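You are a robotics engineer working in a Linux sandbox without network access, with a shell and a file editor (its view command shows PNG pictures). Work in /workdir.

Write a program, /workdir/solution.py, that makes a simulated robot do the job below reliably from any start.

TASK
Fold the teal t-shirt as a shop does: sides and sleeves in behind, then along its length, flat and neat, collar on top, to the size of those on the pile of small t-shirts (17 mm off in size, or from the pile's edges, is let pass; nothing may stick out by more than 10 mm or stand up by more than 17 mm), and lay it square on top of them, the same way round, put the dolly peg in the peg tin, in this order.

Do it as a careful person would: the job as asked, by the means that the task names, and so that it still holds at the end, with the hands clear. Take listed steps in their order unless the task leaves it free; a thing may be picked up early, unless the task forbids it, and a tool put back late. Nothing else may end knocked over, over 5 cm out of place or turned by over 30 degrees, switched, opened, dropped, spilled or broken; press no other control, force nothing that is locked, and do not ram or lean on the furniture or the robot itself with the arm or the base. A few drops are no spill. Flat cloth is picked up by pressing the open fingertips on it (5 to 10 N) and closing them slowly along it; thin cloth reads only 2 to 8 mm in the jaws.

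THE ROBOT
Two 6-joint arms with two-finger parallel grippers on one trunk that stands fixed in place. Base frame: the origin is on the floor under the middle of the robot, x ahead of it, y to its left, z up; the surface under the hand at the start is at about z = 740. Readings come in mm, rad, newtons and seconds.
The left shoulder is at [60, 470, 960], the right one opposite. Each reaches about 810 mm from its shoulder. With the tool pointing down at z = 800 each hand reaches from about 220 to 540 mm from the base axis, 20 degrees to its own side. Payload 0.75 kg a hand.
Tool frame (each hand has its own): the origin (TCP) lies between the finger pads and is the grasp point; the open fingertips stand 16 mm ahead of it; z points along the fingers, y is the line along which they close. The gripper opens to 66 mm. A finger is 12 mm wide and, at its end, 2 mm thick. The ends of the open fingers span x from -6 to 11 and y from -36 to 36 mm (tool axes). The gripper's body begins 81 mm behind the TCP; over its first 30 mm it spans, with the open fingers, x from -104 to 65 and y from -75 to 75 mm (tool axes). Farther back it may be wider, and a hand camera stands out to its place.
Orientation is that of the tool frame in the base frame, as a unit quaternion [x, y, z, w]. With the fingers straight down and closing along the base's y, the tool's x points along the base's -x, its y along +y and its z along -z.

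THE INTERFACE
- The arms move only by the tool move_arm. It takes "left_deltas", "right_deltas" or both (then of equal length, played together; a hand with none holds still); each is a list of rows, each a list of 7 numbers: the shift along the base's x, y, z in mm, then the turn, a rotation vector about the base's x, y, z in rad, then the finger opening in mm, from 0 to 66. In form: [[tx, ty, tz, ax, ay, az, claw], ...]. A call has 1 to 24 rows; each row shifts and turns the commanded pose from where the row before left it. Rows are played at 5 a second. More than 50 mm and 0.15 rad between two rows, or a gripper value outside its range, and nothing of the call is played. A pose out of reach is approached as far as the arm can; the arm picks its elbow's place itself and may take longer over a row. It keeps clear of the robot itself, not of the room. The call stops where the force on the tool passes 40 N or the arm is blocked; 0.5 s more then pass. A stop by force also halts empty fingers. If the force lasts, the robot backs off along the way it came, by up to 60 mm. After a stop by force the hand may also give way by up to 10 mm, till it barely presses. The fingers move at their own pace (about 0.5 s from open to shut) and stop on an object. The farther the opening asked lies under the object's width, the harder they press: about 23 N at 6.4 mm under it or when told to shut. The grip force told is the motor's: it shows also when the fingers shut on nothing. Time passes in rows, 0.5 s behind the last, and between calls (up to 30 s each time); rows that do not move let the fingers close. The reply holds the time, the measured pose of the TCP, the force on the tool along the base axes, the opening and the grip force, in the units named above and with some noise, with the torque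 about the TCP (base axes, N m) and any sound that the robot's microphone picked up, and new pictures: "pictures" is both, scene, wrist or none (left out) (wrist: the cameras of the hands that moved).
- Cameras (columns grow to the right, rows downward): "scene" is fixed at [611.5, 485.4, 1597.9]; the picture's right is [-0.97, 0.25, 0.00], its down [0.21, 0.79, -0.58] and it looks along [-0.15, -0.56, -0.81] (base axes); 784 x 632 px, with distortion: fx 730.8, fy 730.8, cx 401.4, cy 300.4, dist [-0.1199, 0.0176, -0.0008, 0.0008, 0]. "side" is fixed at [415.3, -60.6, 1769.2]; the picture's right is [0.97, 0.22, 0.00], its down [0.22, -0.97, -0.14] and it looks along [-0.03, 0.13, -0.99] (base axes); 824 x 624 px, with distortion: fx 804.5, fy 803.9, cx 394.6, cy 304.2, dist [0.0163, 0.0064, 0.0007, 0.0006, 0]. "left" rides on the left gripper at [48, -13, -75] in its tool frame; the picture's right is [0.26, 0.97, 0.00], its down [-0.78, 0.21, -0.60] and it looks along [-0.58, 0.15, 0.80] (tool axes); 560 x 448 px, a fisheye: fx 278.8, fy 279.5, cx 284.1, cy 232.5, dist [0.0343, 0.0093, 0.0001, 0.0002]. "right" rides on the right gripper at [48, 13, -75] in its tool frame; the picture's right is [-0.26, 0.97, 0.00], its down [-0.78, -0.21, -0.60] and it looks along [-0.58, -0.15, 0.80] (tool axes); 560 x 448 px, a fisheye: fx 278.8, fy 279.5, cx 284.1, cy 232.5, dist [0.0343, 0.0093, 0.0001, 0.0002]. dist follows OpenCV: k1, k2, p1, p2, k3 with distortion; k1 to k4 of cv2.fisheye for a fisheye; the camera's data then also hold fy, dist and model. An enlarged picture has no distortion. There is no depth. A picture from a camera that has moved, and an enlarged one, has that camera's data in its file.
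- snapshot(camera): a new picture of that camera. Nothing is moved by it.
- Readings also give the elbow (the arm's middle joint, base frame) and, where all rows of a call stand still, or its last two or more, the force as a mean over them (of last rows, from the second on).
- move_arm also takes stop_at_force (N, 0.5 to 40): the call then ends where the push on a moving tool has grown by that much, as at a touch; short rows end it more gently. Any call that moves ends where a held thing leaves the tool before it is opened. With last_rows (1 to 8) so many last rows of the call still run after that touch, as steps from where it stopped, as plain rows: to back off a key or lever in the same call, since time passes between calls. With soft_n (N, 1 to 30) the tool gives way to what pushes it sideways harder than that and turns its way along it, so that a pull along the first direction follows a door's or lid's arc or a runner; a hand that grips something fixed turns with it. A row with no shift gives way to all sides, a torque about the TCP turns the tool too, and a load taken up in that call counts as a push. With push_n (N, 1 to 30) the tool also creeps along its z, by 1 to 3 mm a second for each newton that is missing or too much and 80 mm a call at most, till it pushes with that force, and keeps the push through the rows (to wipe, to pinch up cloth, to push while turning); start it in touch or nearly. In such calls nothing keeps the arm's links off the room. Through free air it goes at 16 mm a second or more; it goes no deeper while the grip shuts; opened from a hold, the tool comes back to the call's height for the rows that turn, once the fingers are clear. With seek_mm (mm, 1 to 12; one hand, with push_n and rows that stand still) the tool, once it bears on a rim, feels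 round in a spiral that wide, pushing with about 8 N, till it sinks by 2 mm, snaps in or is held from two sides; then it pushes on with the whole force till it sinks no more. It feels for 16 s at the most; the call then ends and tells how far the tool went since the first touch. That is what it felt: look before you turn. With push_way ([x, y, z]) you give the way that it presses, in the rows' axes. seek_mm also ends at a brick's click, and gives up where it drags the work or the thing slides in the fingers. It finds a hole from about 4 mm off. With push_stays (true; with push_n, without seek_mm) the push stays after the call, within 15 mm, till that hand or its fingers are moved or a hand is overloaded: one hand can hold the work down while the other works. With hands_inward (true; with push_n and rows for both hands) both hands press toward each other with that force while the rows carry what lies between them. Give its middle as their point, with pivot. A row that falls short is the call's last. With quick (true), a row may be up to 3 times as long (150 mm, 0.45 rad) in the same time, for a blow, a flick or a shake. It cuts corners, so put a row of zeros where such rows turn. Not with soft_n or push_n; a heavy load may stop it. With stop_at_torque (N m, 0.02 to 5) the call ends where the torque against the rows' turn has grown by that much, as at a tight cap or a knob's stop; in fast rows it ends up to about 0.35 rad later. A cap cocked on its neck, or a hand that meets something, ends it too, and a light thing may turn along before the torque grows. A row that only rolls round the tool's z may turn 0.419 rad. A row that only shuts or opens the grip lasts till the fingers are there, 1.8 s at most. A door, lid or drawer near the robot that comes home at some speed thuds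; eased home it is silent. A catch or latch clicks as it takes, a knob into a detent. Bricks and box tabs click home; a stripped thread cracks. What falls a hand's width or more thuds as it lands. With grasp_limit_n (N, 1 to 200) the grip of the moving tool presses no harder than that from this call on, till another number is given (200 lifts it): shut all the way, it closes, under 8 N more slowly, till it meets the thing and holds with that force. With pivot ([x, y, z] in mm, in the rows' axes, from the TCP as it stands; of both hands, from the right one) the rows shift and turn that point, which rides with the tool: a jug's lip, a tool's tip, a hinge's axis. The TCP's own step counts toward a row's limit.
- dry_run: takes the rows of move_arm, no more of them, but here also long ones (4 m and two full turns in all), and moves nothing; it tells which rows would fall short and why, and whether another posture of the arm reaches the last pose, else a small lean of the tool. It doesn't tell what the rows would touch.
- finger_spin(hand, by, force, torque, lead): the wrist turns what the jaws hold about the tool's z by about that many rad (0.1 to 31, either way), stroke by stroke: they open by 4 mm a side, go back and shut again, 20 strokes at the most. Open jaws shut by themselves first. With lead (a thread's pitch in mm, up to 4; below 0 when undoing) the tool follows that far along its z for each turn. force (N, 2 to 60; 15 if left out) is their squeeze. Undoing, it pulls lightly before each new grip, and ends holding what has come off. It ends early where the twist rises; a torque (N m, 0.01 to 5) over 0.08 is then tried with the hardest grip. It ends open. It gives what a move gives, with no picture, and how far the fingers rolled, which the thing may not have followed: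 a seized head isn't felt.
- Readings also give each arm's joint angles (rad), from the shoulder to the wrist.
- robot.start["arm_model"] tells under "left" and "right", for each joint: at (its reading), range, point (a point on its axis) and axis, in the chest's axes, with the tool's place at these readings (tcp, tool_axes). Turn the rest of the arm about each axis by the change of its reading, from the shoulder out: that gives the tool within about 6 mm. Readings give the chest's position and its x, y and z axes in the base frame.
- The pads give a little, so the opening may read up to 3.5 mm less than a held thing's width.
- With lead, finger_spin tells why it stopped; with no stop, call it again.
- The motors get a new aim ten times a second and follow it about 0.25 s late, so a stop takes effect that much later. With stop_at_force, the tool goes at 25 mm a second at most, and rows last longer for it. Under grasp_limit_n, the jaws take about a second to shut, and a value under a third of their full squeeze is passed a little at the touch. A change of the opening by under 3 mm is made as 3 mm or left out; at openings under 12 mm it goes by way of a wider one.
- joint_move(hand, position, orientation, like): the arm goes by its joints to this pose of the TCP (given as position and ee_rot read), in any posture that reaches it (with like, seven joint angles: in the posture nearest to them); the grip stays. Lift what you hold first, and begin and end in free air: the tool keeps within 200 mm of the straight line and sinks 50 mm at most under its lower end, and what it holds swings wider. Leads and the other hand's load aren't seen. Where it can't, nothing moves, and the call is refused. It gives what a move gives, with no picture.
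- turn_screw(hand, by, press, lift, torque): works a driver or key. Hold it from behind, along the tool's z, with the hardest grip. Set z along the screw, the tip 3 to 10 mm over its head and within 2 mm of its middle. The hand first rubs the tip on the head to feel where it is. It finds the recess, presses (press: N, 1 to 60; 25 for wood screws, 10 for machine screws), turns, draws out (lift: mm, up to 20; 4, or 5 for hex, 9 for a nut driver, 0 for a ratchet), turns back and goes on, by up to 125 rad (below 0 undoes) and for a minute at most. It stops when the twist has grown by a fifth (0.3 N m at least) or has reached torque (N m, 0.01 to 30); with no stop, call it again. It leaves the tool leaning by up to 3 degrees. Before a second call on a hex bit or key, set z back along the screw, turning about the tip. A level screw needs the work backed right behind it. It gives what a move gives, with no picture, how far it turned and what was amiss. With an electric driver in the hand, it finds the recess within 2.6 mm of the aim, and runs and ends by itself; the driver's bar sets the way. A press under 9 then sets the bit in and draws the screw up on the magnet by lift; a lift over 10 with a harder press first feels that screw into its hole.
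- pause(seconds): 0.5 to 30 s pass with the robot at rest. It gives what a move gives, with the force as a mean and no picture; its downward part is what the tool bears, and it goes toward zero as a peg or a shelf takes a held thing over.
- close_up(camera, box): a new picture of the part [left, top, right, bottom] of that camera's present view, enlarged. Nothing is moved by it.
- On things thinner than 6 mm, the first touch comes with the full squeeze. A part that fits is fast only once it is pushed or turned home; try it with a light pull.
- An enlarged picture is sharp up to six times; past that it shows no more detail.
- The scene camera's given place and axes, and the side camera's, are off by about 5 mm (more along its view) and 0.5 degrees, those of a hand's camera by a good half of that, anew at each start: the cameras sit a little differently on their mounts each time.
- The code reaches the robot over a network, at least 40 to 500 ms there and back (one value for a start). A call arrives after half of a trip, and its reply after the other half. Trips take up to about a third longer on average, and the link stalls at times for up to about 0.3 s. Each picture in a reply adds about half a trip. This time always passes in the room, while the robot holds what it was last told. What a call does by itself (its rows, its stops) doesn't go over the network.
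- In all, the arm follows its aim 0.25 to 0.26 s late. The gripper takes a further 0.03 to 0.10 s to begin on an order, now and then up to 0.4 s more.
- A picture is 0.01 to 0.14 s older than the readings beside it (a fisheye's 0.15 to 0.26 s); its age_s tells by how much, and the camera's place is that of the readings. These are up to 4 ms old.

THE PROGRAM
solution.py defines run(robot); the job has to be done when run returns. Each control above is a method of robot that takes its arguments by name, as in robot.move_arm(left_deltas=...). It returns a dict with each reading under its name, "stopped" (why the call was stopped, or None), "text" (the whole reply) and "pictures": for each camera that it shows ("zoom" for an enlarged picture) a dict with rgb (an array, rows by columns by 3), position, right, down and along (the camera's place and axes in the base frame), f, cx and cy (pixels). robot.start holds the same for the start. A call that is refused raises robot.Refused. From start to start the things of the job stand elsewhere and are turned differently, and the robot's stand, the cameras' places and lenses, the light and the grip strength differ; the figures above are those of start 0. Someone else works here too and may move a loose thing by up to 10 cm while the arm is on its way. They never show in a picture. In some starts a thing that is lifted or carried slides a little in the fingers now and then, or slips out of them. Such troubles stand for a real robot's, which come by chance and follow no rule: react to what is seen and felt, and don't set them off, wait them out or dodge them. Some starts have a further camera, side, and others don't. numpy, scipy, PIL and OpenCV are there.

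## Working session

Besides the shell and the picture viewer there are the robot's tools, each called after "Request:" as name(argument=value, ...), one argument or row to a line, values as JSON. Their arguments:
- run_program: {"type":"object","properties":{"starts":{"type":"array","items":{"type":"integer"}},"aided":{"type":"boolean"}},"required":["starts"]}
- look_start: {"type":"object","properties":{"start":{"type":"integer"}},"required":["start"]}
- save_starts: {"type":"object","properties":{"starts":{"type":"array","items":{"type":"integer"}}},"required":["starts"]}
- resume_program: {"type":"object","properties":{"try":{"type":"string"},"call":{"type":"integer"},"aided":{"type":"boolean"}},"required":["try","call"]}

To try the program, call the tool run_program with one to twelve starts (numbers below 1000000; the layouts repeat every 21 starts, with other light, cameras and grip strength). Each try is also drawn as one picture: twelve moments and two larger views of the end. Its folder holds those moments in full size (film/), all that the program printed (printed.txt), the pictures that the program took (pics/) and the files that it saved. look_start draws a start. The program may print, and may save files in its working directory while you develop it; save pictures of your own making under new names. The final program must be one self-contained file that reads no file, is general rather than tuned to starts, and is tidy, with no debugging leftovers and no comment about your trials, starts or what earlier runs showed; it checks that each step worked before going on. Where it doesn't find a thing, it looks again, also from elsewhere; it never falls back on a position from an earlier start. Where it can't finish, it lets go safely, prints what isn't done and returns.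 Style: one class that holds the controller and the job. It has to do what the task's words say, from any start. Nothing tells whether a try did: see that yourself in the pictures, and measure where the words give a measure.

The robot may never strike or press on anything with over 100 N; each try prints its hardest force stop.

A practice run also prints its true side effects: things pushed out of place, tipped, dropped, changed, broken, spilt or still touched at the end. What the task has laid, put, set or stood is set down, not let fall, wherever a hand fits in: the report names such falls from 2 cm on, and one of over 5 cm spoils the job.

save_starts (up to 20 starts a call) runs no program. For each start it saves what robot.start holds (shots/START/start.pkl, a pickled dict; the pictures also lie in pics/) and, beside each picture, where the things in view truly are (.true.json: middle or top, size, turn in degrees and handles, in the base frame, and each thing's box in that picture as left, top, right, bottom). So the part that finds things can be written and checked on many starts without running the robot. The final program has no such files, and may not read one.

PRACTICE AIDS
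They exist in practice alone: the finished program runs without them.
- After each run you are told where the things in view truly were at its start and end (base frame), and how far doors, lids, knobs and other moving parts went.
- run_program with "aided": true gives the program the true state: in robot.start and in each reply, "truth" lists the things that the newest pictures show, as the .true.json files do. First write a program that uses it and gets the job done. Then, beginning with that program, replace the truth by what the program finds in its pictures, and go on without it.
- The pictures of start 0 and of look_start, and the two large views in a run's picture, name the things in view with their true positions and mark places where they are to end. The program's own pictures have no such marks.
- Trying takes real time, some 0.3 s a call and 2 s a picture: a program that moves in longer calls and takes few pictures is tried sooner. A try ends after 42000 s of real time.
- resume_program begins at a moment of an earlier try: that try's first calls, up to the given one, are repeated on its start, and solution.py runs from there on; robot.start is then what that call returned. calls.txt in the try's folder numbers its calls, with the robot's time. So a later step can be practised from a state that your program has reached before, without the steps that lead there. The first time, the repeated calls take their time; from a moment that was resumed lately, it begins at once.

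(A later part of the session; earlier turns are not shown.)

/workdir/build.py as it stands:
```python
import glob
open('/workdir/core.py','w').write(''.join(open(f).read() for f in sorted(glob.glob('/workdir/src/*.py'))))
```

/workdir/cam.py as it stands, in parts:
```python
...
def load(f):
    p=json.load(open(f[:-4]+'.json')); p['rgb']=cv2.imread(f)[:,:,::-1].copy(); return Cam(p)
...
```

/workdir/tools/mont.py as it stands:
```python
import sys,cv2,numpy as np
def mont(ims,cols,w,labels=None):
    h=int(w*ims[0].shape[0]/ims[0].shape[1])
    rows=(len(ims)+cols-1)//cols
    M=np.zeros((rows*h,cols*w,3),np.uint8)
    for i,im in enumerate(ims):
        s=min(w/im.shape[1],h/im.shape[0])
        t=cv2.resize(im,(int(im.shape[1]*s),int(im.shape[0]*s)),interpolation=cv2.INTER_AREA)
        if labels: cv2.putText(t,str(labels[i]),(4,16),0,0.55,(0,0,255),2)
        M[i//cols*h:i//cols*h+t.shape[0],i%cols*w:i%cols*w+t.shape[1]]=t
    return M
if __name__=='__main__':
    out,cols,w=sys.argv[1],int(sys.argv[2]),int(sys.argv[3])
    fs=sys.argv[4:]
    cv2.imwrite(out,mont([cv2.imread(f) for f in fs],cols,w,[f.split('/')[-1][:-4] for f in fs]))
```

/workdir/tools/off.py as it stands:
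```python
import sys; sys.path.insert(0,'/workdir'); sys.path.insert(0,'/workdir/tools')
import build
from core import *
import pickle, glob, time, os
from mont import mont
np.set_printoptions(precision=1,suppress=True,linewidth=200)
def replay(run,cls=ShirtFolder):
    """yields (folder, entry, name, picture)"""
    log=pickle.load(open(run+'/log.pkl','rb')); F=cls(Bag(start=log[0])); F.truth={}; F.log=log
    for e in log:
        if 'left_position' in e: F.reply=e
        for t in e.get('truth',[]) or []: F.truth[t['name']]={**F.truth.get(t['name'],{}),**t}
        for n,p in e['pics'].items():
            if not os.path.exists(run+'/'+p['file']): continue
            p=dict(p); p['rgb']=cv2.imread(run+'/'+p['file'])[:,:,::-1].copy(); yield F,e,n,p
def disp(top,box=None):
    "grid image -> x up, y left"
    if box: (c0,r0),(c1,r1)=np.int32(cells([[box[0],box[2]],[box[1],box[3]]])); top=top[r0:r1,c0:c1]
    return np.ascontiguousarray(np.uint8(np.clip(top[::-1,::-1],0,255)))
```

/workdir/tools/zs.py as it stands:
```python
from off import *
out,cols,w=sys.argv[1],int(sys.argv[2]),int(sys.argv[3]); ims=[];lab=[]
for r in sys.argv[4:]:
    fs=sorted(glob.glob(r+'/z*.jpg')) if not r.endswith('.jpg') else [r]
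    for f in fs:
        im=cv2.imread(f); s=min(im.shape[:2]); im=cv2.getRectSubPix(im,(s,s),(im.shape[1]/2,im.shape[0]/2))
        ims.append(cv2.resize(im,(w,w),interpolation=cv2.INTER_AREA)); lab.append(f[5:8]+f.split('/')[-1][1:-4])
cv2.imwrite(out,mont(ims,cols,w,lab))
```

View /workdir/a.png

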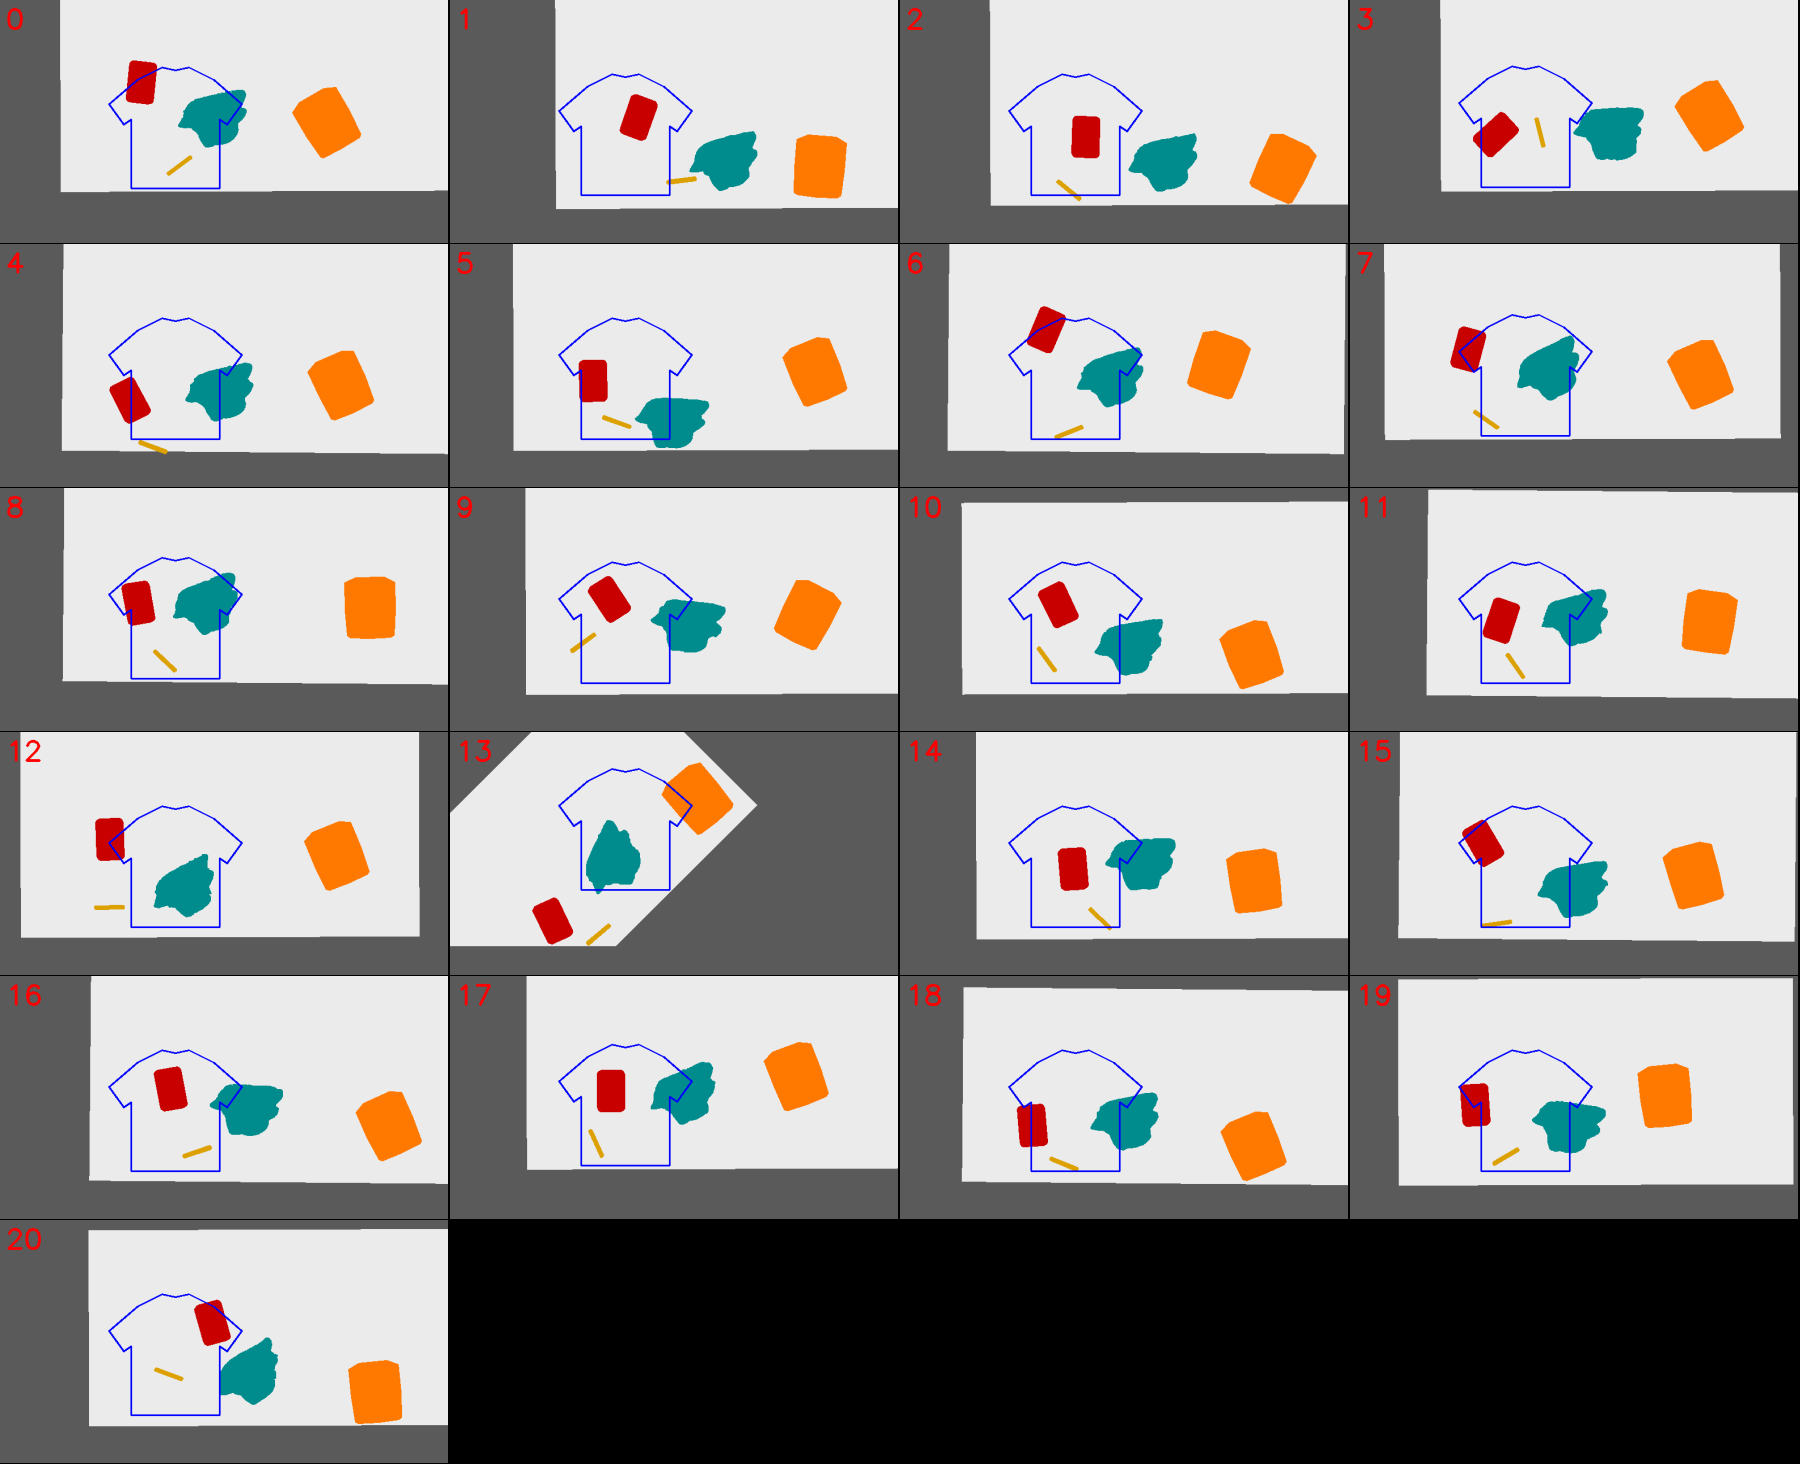

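```bash
cd /workdir && for s in 105 107 108 111 114 115 121 122 123 124 125; do echo $s; grep -E "^(FIT.*sleeve|LAYBY)" runs/040_start$s/out.txt | sed 's/np.float64//g; s/array//g' | cut -c1-130; done; cat tools/maps.py
```

```text
105
FIT [351.6 -76.3] -16.8 0.231 [  91.1 -106.8] [320.  108.9] size [228.8 215.7] sleeve 0.0
LAYBY [([512. , -12.1]), ([ 635.2, -243.9])] True [((11.4), 223), ((11.7), 263), ((15.7), 239)]
FIT [332.1 -48.6] 18.2 0.699 [  20.2 -206.4] [402.1 175.2] size [381.9 381.6] sleeve 1044.0
LAYBY [([339.3,  99.2]), ([ 423.4, -155.6])] False [((2.0), 290), ((3.7), 268), ((4.3), 289)]
FIT [276.   1.] -0.2 0.909 [  -1.6 -193.9] [423.8 211.9] size [425.4 405.8] sleeve 4040.0
107
FIT [ 461.  -134.3] -111.9 0.214 [  92.9 -102.4] [290.6 128.6] size [197.7 231. ] sleeve 0.0
LAYBY [([ 358.5, -194.6]), ([ 483.2, -423.3])] True [((11.3), 260), ((14.7), 237), ((14.9), 207)]
FIT [425.9 -83.8] -103.7 0.237 [  75.1 -102.8] [297.7 136.4] size [222.6 239.2] sleeve 0.0
LAYBY [([ 324.2, -136.3]), ([ 499.7, -356.1])] True [((6.8), 281), ((14.3), 239), ((20.1), 238)]
FIT [303.6 -62.9] 18.9 0.768 [  21.4 -204.9] [414.1 189.9] size [392.7 394.8] sleeve 2040.0
LAYBY [([292.5,  96.8]), ([ 376.8, -185.3])] False [((0.6), 294), ((1.6), 297), ((4.1), 292)]
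FIT [264.1   8.5] -1.6 0.937 [  -3.3 -229.2] [420.6 205.4] size [423.9 434.6] sleeve 6228.0
108
FIT [ 296.7 -333.8] 10.8 0.243 [  92.2 -132.3] [291. 128.] size [198.7 260.4] sleeve 0.0
LAYBY [([ 490.9, -166.5]), ([ 569.1, -414.8])] True [((11.9), 260), ((14.3), 220), ((14.6), 260)]
FIT [ 294.9 -106.8] -31.5 0.263 [  89.6 -122.7] [361.7  98.2] size [272.1 220.9] sleeve 0.0
LAYBY [([420.5, -74.6]), ([ 603.5, -295.1])] True [((6.4), 287), ((7.2), 249), ((9.5), 248)]
FIT [340.3 -44.2] 15.4 0.737 [  14.3 -206. ] [401.4 168.5] size [387.1 374.5] sleeve 812.0
LAYBY [([331.4, 107.9]), ([ 410.1, -169.2])] False [((0.9), 288), ((1.2), 297), ((3.9), 291)]
FIT [286.3  -6.6] -0.0 0.924 [  -4.2 -203.1] [427.6 206.5] size [431.8 409.5] sleeve 4616.0
111
FIT [296.1 -64.9] -17.5 0.240 [  91.7 -105.9] [327.4 105.4] size [235.7 211.3] sleeve 0.0
LAYBY [([446.6,  -6.1]), ([ 587.3, -226.3])] True [((11.4), 261), ((16.0), 239), ((18.2), 214)]
FIT [306.  -31.8] 14.1 0.709 [  19.1 -202.9] [404.9 163.6] size [385.8 366.5] sleeve 360.0
LAYBY [([298.1, 109.9]), ([ 419.8, -155.3])] False [((1.2), 301), ((2.9), 292), ((3.3), 301)]
FIT [259.6   1.8] -2.1 0.924 [  -0.2 -198. ] [430.5 198.3] size [430.8 396.2] sleeve 5300.0
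114
FIT [484.  -24.7] -91.4 0.240 [  67.3 -101.2] [328.3  83.5] size [261.1 184.8] sleeve 0.0
LAYBY [([494.9, -92.4]), ([ 537.6, -352.2])] True [((11.1), 263), ((16.7), 242), ((17.2), 211)]
FIT [316.9 -43.3] -44.1 0.242 [ 100.2 -102.4] [358.7 102.9] size [258.5 205.3] sleeve 0.0
LAYBY [([457.2, -44.1]), ([ 570.9, -296.5])] True [((6.8), 277), ((10.7), 277), ((14.5), 225)]
FIT [312.6 -48.4] 18.7 0.750 [  10.4 -209.5] [416.1 173.6] size [405.7 383.2] sleeve 844.0
LAYBY [([284.4,  86.9]), ([ 375.3, -157.5])] False [((0.8), 304), ((3.1), 261), ((4.6), 285)]
FIT [262.9  -2.9] 0.5 0.899 [  -1.8 -178. ] [427.5 184. ] size [429.3 362. ] sleeve 3056.0
LAYBY [([289.3, 148.9]), ([ 280.5, -157.4])] False [((1.5), 306), ((1.7), 285), ((3.8), 342)]
FIT [250.5  -2.2] 2.6 0.910 [  -2.5 -181.4] [429.6 187.7] size [432.1 369.1] sleeve 3508.0
115
FIT [448.5  -5.4] -106.8 0.240 [ 81.7 -99. ] [302.8 130.8] size [221.1 229.8] sleeve 0.0
LAYBY [([380.7, -70.4]), ([ 493.7, -306. ])] True [((10.3), 261), ((14.2), 237), ((18.0), 211)]
FIT [312.3 -59.7] 18.8 0.732 [  14.9 -210.6] [405.3 192.8] size [390.4 403.4] sleeve 2084.0
LAYBY [([312. ,  85.8]), ([ 369.7, -161.3])] False [((1.7), 298), ((3.9), 285), ((4.4), 298)]
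FIT [251.2  10.9] 1.9 0.926 [  -1.9 -209. ] [425.  198.2] size [427.  407.3] sleeve 4332.0
121
FIT [ 295.2 -273.6] 8.2 0.236 [  97.3 -135.6] [286.  128.4] size [188.7 264. ] sleeve 0.0
LAYBY [([ 500.8, -114.5]), ([ 551.7, -373.3])] True [((10.4), 227), ((11.2), 264), ((16.0), 200)]
FIT [ 297.4 -272.8] 24.6 0.253 [  91.8 -140.6] [282.3 139.9] size [190.5 280.6] sleeve 0.0
LAYBY [([452.8, -48.1]), ([ 586.4, -294.8])] True [((7.2), 280), ((7.7), 247), ((10.4), 246)]
FIT [314.5 -68.3] 22.8 0.754 [   3.5 -209.7] [418.6 197.9] size [415.1 407.6] sleeve 2568.0
LAYBY [([272.5,  63.6]), ([ 414.2, -157.5])] False [((1.8), 287), ((5.0), 289), ((5.4), 263)]
FIT [249.6  -8.6] -7.4 0.864 [  -2.3 -193.3] [418.  198.9] size [420.3 392.3] sleeve 3836.0
LAYBY [([268.9, 139.5]), ([ 261.6, -159.7])] False [((0.4), 299), ((2.0), 295), ((6.3), 293)]
FIT [239.6 -14.3] -3.5 0.860 [  -1.4 -171.3] [418.  187.6] size [419.4 359. ] sleeve 1568.0
LAYBY [([262.4, 127.6]), ([ 260.3, -161.3])] False [((1.1), 289), ((4.9), 350), ((6.9), 279)]
FIT [240.7 -11.8] -1.8 0.880 [  -1.  -187.5] [421.8 197.2] size [422.8 384.7] sleeve 2776.0
LAYBY [([248.7, 134.3]), ([ 266.9, -157.5])] False [((0.8), 292), ((6.9), 364), ((6.9), 295)]
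FIT [247.4  -6.2] -5.8 0.892 [  -1.3 -174.9] [424.2 207.1] size [425.6 382. ] sleeve 1788.0
LAYBY [([264.1, 139.8]), ([ 249.1, -140.7])] False [((1.4), 281), ((6.7), 298), ((6.8), 295)]
FIT [251.4 -22.2] 0.8 0.886 [  -1.2 -214.4] [410.5 185.4] size [411.7 399.8] sleeve 3012.0
122
FIT [ 370.8 -317.5] 32.9 0.237 [ 101.2 -137. ] [288.7 126.8] size [187.5 263.9] sleeve 0.0
LAYBY [([491.4, -88.5]), ([ 650.6, -296.9])] True [((11.3), 262), ((15.6), 238), ((15.9), 199)]
FIT [326.6 -95.9] -20.6 0.246 [  98.4 -115.3] [357.8  95.1] size [259.4 210.4] sleeve 0.0
LAYBY [([448.4, -51.8]), ([ 653.9, -241.8])] True [((7.7), 247), ((8.4), 280), ((10.3), 248)]
FIT [326.7 -64.7] 19.2 0.784 [  13.1 -215. ] [411.  197.2] size [398.  412.2] sleeve 2640.0
LAYBY [([304.2,  82.2]), ([ 401. , -185.9])] False [((1.2), 285), ((1.5), 304), ((4.1), 295)]
FIT [277.3  -2.8] 0.3 0.923 [  -1.4 -223.1] [422.9 192.7] size [424.4 415.8] sleeve 5196.0
123
FIT [ 265.6 -262.8] 25.1 0.233 [  98.4 -134. ] [288.  125.5] size [189.6 259.5] sleeve 0.0
LAYBY [([418.8, -52.7]), ([ 544.8, -278.6])] True [((11.1), 259), ((17.5), 239), ((18.7), 212)]
FIT [319.9 -67.5] 23.3 0.770 [   9.4 -189.8] [438.4 190.8] size [428.9 380.6] sleeve 1540.0
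LAYBY [([280.2,  68.1]), ([ 388.7, -189.3])] False [((0.9), 293), ((1.1), 279), ((4.7), 294)]
FIT [262.9   2. ] 1.0 0.931 [  -0.5 -203. ] [426.1 214.8] size [426.7 417.7] sleeve 4880.0
124
FIT [268.6 -36.9] -33.9 0.237 [  91.6 -107.5] [317.5 116.6] size [225.9 224.2] sleeve 0.0
LAYBY [([453.5, -20.6]), ([ 488.2, -279. ])] True [((10.7), 261), ((15.0), 202), ((17.1), 240)]
FIT [318.3 -48.8] 17.5 0.692 [  11.  -200.5] [393.8 182. ] size [382.8 382.5] sleeve 1260.0
LAYBY [([300.6,  71.6]), ([ 428.3, -155.9])] False [((2.6), 293), ((5.1), 261), ((6.6), 245)]
FIT [249.6  11.5] -8.2 0.887 [  -2.4 -176.5] [420.4 208.1] size [422.9 384.7] sleeve 3164.0
LAYBY [([298.5, 160. ]), ([ 252.5, -129.4])] False [((1.9), 293), ((2.6), 322), ((5.1), 328)]
FIT [247.6 -13.2] 0.7 0.901 [  -4.  -195.7] [420.9 201.9] size [424.9 397.6] sleeve 4724.0
125
FIT [407.8 -64.5] -89.9 0.232 [  87.4 -107.9] [293.4 131.5] size [206.  239.4] sleeve 0.0
LAYBY [([ 336.3, -154. ]), ([ 539.5, -322.9])] True [((11.0), 264), ((14.6), 245), ((19.7), 198)]
FIT [304.8 -82.4] 28.4 0.857 [  -2.8 -205.4] [438.5 214.2] size [441.2 419.6] sleeve 3852.0
LAYBY [([257.8,  31.5]), ([ 368.3, -183.3])] False [((2.8), 286), ((5.6), 291), ((5.8), 242)]
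FIT [265.2   5.5] -1.7 0.891 [  -2.4 -185.5] [429.7 188.7] size [432.1 374.2] sleeve 3552.0
LAYBY [([610.5, 183.8]), ([268.4, 134.7])] False [((5.3), 346), ((5.6), 247), ((8.2), 365)]
FIT [222.7  30.1] -3.5 0.723 [   1.6 -227.4] [450.9 220.9] size [449.3 448.2] sleeve 6912.0
LAYBY [([622.7,  18.1]), ([ 535.9, -215.3])] True [((0.5), 305), ((4.6), 310), ((5.6), 339)]
FIT [284.5  16.9] 2.8 0.697 [ -16.3 -190.6] [409.8 183. ] size [426.1 373.6] sleeve 1716.0
LAYBY [([269.1,  91.3]), ([ 409.8, -159. ])] False [((2.3), 271), ((5.1), 297), ((7.9), 250)]
FIT [231.4  74.1] -18.9 0.704 [ -14.3 -216. ] [455.3 203.7] size [469.6 419.6] sleeve 4220.0
LAYBY [([463.6, 209.9]), ([622.6, -55.7])] True [((3.5), 280), ((4.7), 309), ((6.0), 293)]
FIT [343.9 -87.1] 31.4 0.789 [   2.7 -192.6] [424.2 194.3] size [421.5 386.9] sleeve 2544.0
LAYBY [([284.2,  22.1]), ([ 450.5, -173.1])] False [((2.8), 307), ((4.1), 260), ((4.7), 257)]
FIT [256.1   5.1] -5.5 0.881 [  -3.  -175.7] [420.7 202.2] size [423.7 377.9] sleeve 2628.0
LAYBY [([270.9, 138.5]), ([ 247.8, -139. ])] False [((1.0), 278), ((6.8), 311), ((6.9), 263)]
FIT [264.8  22.5] -2.4 0.931 [  -2.5 -211.5] [420.6 199.5] size [423.1 411. ] sleeve 5320.0
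from off import *
# maps.py out cols width runs...
out,cols,w=sys.argv[1],int(sys.argv[2]),int(sys.argv[3]); ims=[]
lo,hi=(int(os.environ.get(k,d)) for k,d in(('LO',0),('HI',99))) if (os:=__import__('os')) else 0
for r in sys.argv[4:]:
    row=[]
    for f in sorted(glob.glob(r+'/m[0-9]*.pkl'))[lo:hi]:
        c=pickle.load(open(f,'rb')); im=c.top[:,:,::-1].copy()
        if os.environ.get('OUT'): cv2.polylines(im,[np.int32(cells(c.outline))],True,(0,0,255),1)
        y=c.centre[1] if abs(c.centre[1])>120 else 0; y=np.clip(y,-650,300)
        im=disp(im,(210,810,y-300,y+300)); im=cv2.resize(im,(w,w),interpolation=cv2.INTER_CUBIC)
        cv2.putText(im,f"{r.split('start')[-1]}:{c.n} {c.tag} {c.area/1000:.0f}k z{c.truth.get('top_z',740)-740:.0f}",(3,14),0,.45,(0,0,200),1); row.append(im)
    ims+=row+[np.zeros((w,w,3),np.uint8)]*(-len(row)%cols)
cv2.imwrite(out,mont(ims,cols,w))
```

```bash
cd /workdir; cat > tools/spreadmaps.py <<'EOF'
from off import *
ims=[]
for r in sys.argv[1:]:
    cs=[pickle.load(open(f,'rb')) for f in sorted(glob.glob(r+'/m[0-9]*.pkl'))]
    k=max(i for i,c in enumerate(cs) if c.tag=='spread')
    for c in cs[k:k+3]:
        im=cv2.resize(disp(c.top[:,:,::-1].copy(),(220,740,-260,260)),(300,300),interpolation=cv2.INTER_CUBIC)
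        cv2.putText(im,f"{r.split('start')[-1]}:{c.n}",(3,14),0,.45,(0,0,200),1); ims.append(im)
cv2.imwrite('a.png',mont(ims,6,300))
EOF
rm -f a.png; python tools/spreadmaps.py $(for s in 105 107 108 111 114 115 121 122 123 124 125; do echo runs/040_start$s; done)
```

```text
(no output)
```

View /workdir/a.png

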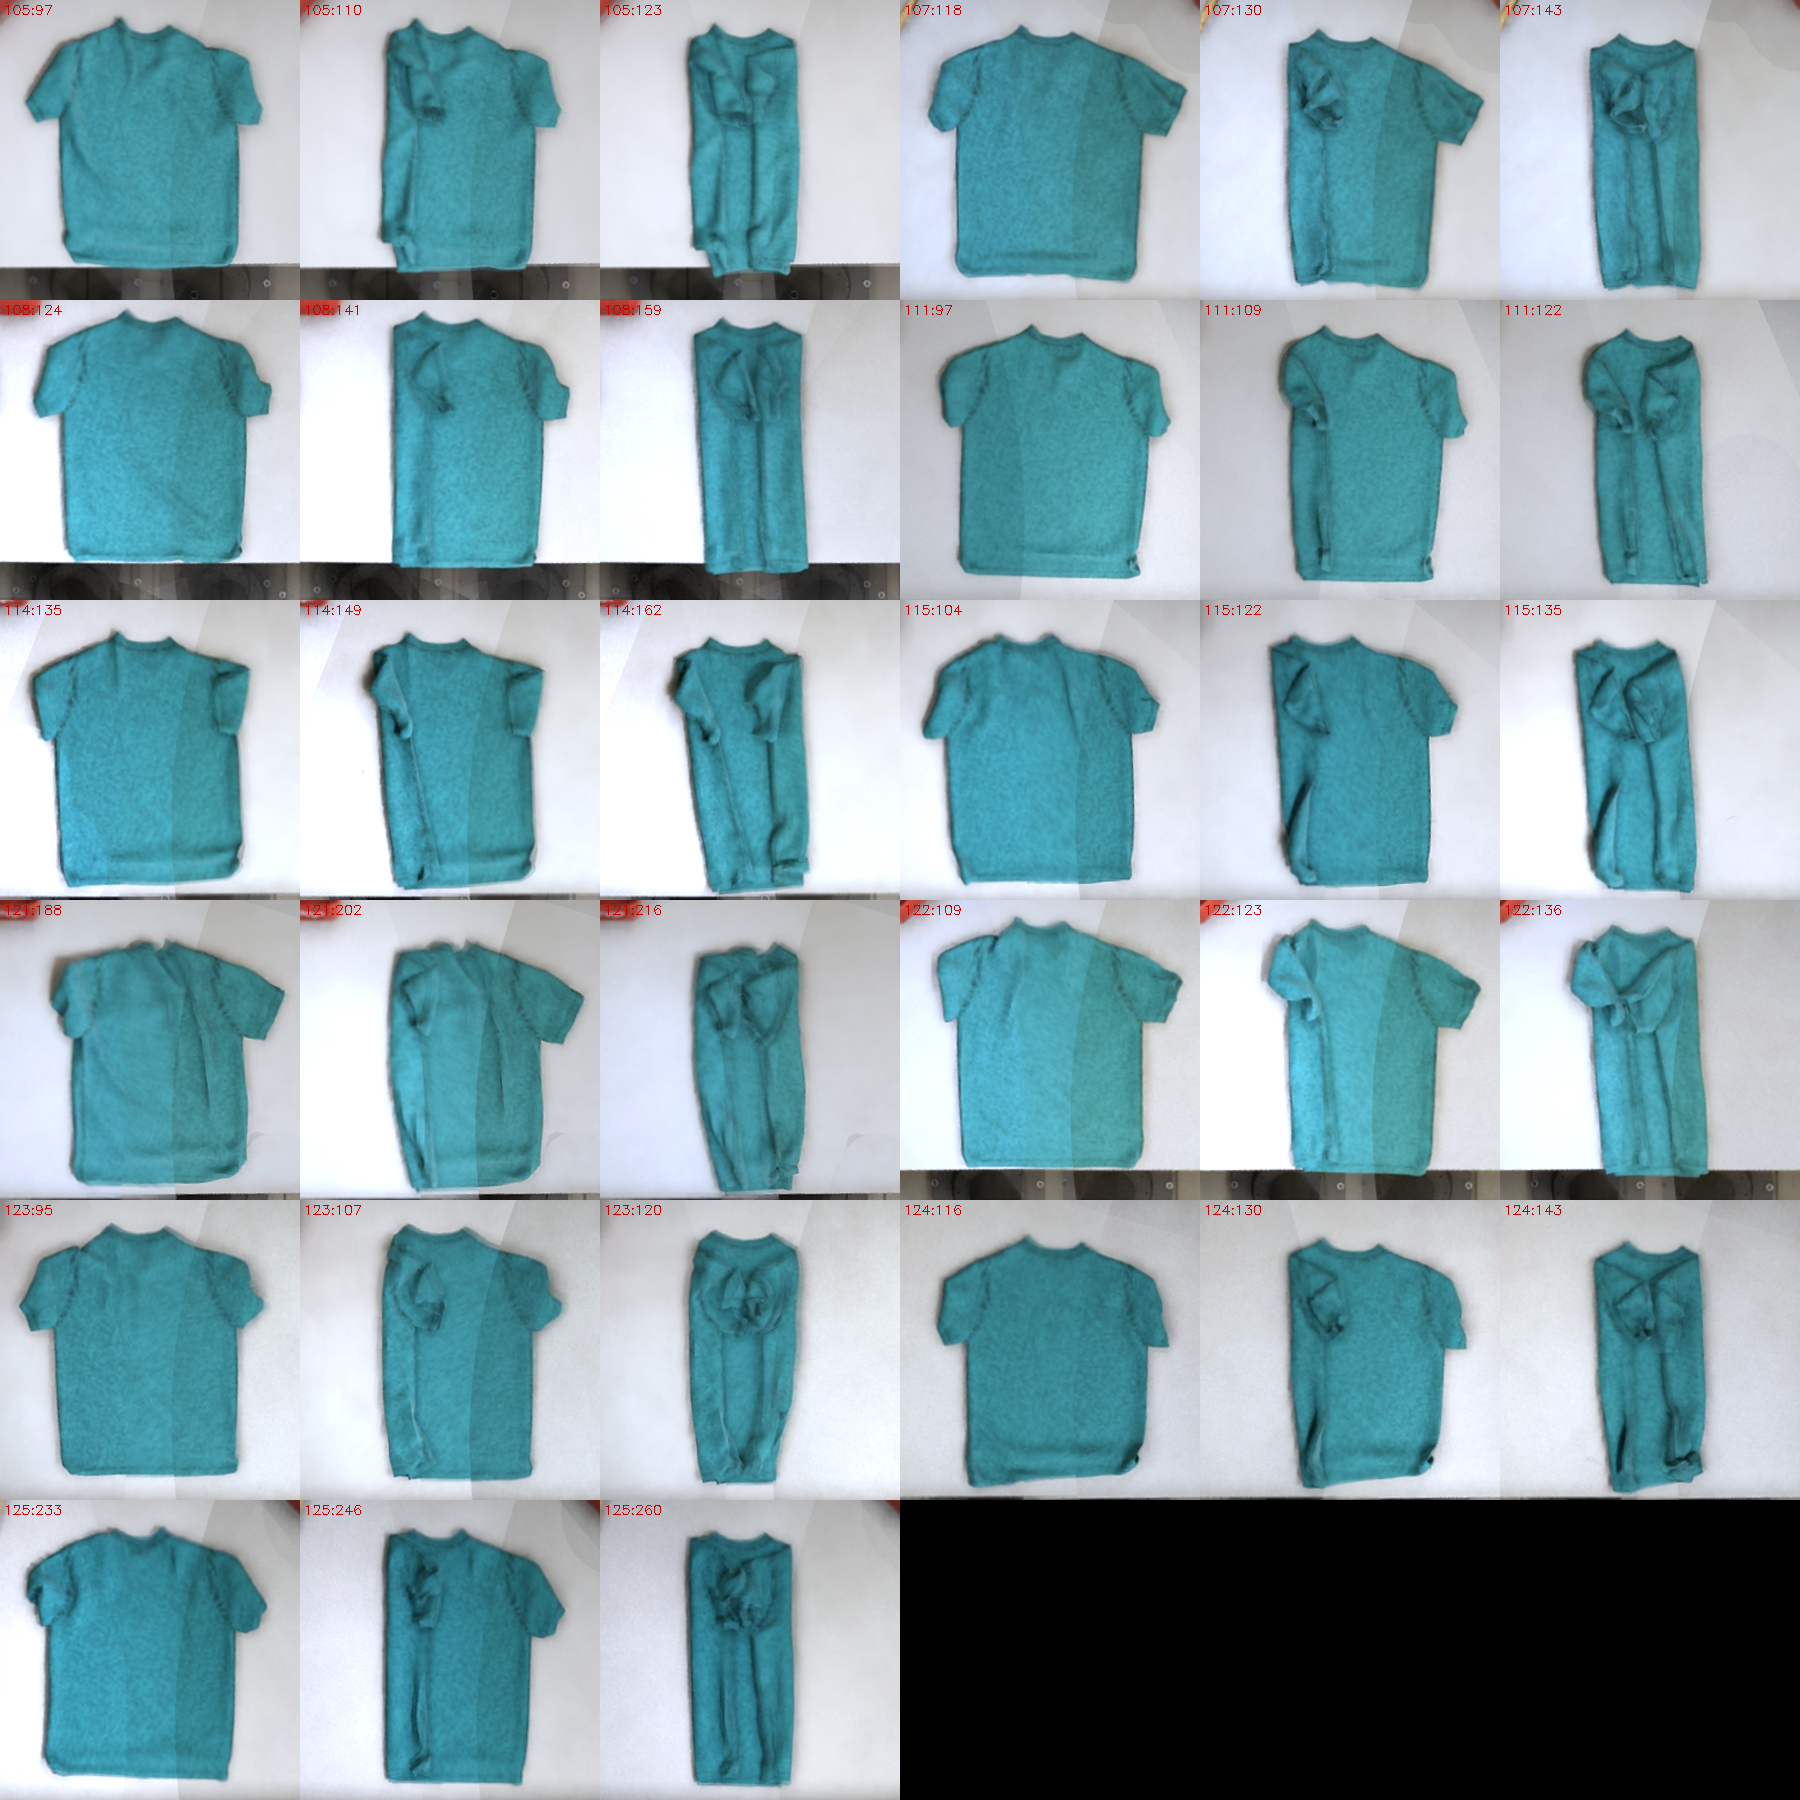

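```bash
cd /workdir && grep -E "^TIPS" runs/040_start1{07,11,14,15,22,23,24,25}/out.txt | cut -c6-120 | awk -F: '{a[$1]=a[$1]; n[$1]++; if(n[$1]<=2) print}'; rm -f a.png; python tools/zs.py a.png 4 440 runs/040_start124
```

```text
040_start107/out.txt:TIPS [[102, -39, 5], [73, 51, 20], [-15, 17, 19], [25, -19, 20]]
040_start107/out.txt:TIPS [[42, 3, 8], [78, -12, 9], [66, 49, 3], [17, -16, 13]]
040_start111/out.txt:TIPS [[101, -42, 8], [70, 52, 7], [-32, 57, 9], [4, -47, 14]]
040_start111/out.txt:TIPS [[57, 7, 5], [71, 0, 7], [42, 43, 1], [-4, 38, 11]]
040_start114/out.txt:TIPS [[81, -55, 8], [73, 45, 7], [6, 89, 14], [11, -19, 7]]
040_start114/out.txt:TIPS [[79, 51, 13], [102, -39, 6], [55, 72, 1], [16, 2, 27]]
040_start115/out.txt:TIPS [[99, -49, 4], [69, 63, 32], [7, 61, 18], [-6, -33, 20]]
040_start115/out.txt:TIPS [[68, 7, 6], [118, -44, 4], [82, 34, 8], [-6, 6, 12]]
040_start122/out.txt:TIPS [[86, -49, 5], [46, 33, 6], [12, 75, 13], [-10, 20, 30]]
040_start122/out.txt:TIPS [[58, 18, 12], [98, -4, 15], [72, 52, 1], [14, -43, 36]]
040_start123/out.txt:TIPS [[82, -33, 6], [71, 17, 12], [0, 24, 17], [5, -29, 19]]
040_start123/out.txt:TIPS [[84, 24, 15], [96, -46, 5], [59, 59, 1], [3, 21, 15]]
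040_start124/out.txt:TIPS [[65, -64, 26], [84, 84, 13], [14, 30, 22], [-2, -62, 16]]
040_start124/out.txt:TIPS [[66, 57, 13], [105, -57, 3], [80, 33, 4], [-3, 53, 20]]
040_start125/out.txt:TIPS [[77, -44, 15], [71, 16, 14], [4, 29, 17], [-8, -24, 25]]
040_start125/out.txt:TIPS [[64, 40, 12], [88, -11, 13], [71, 66, 6], [-16, -2, 27]]
```

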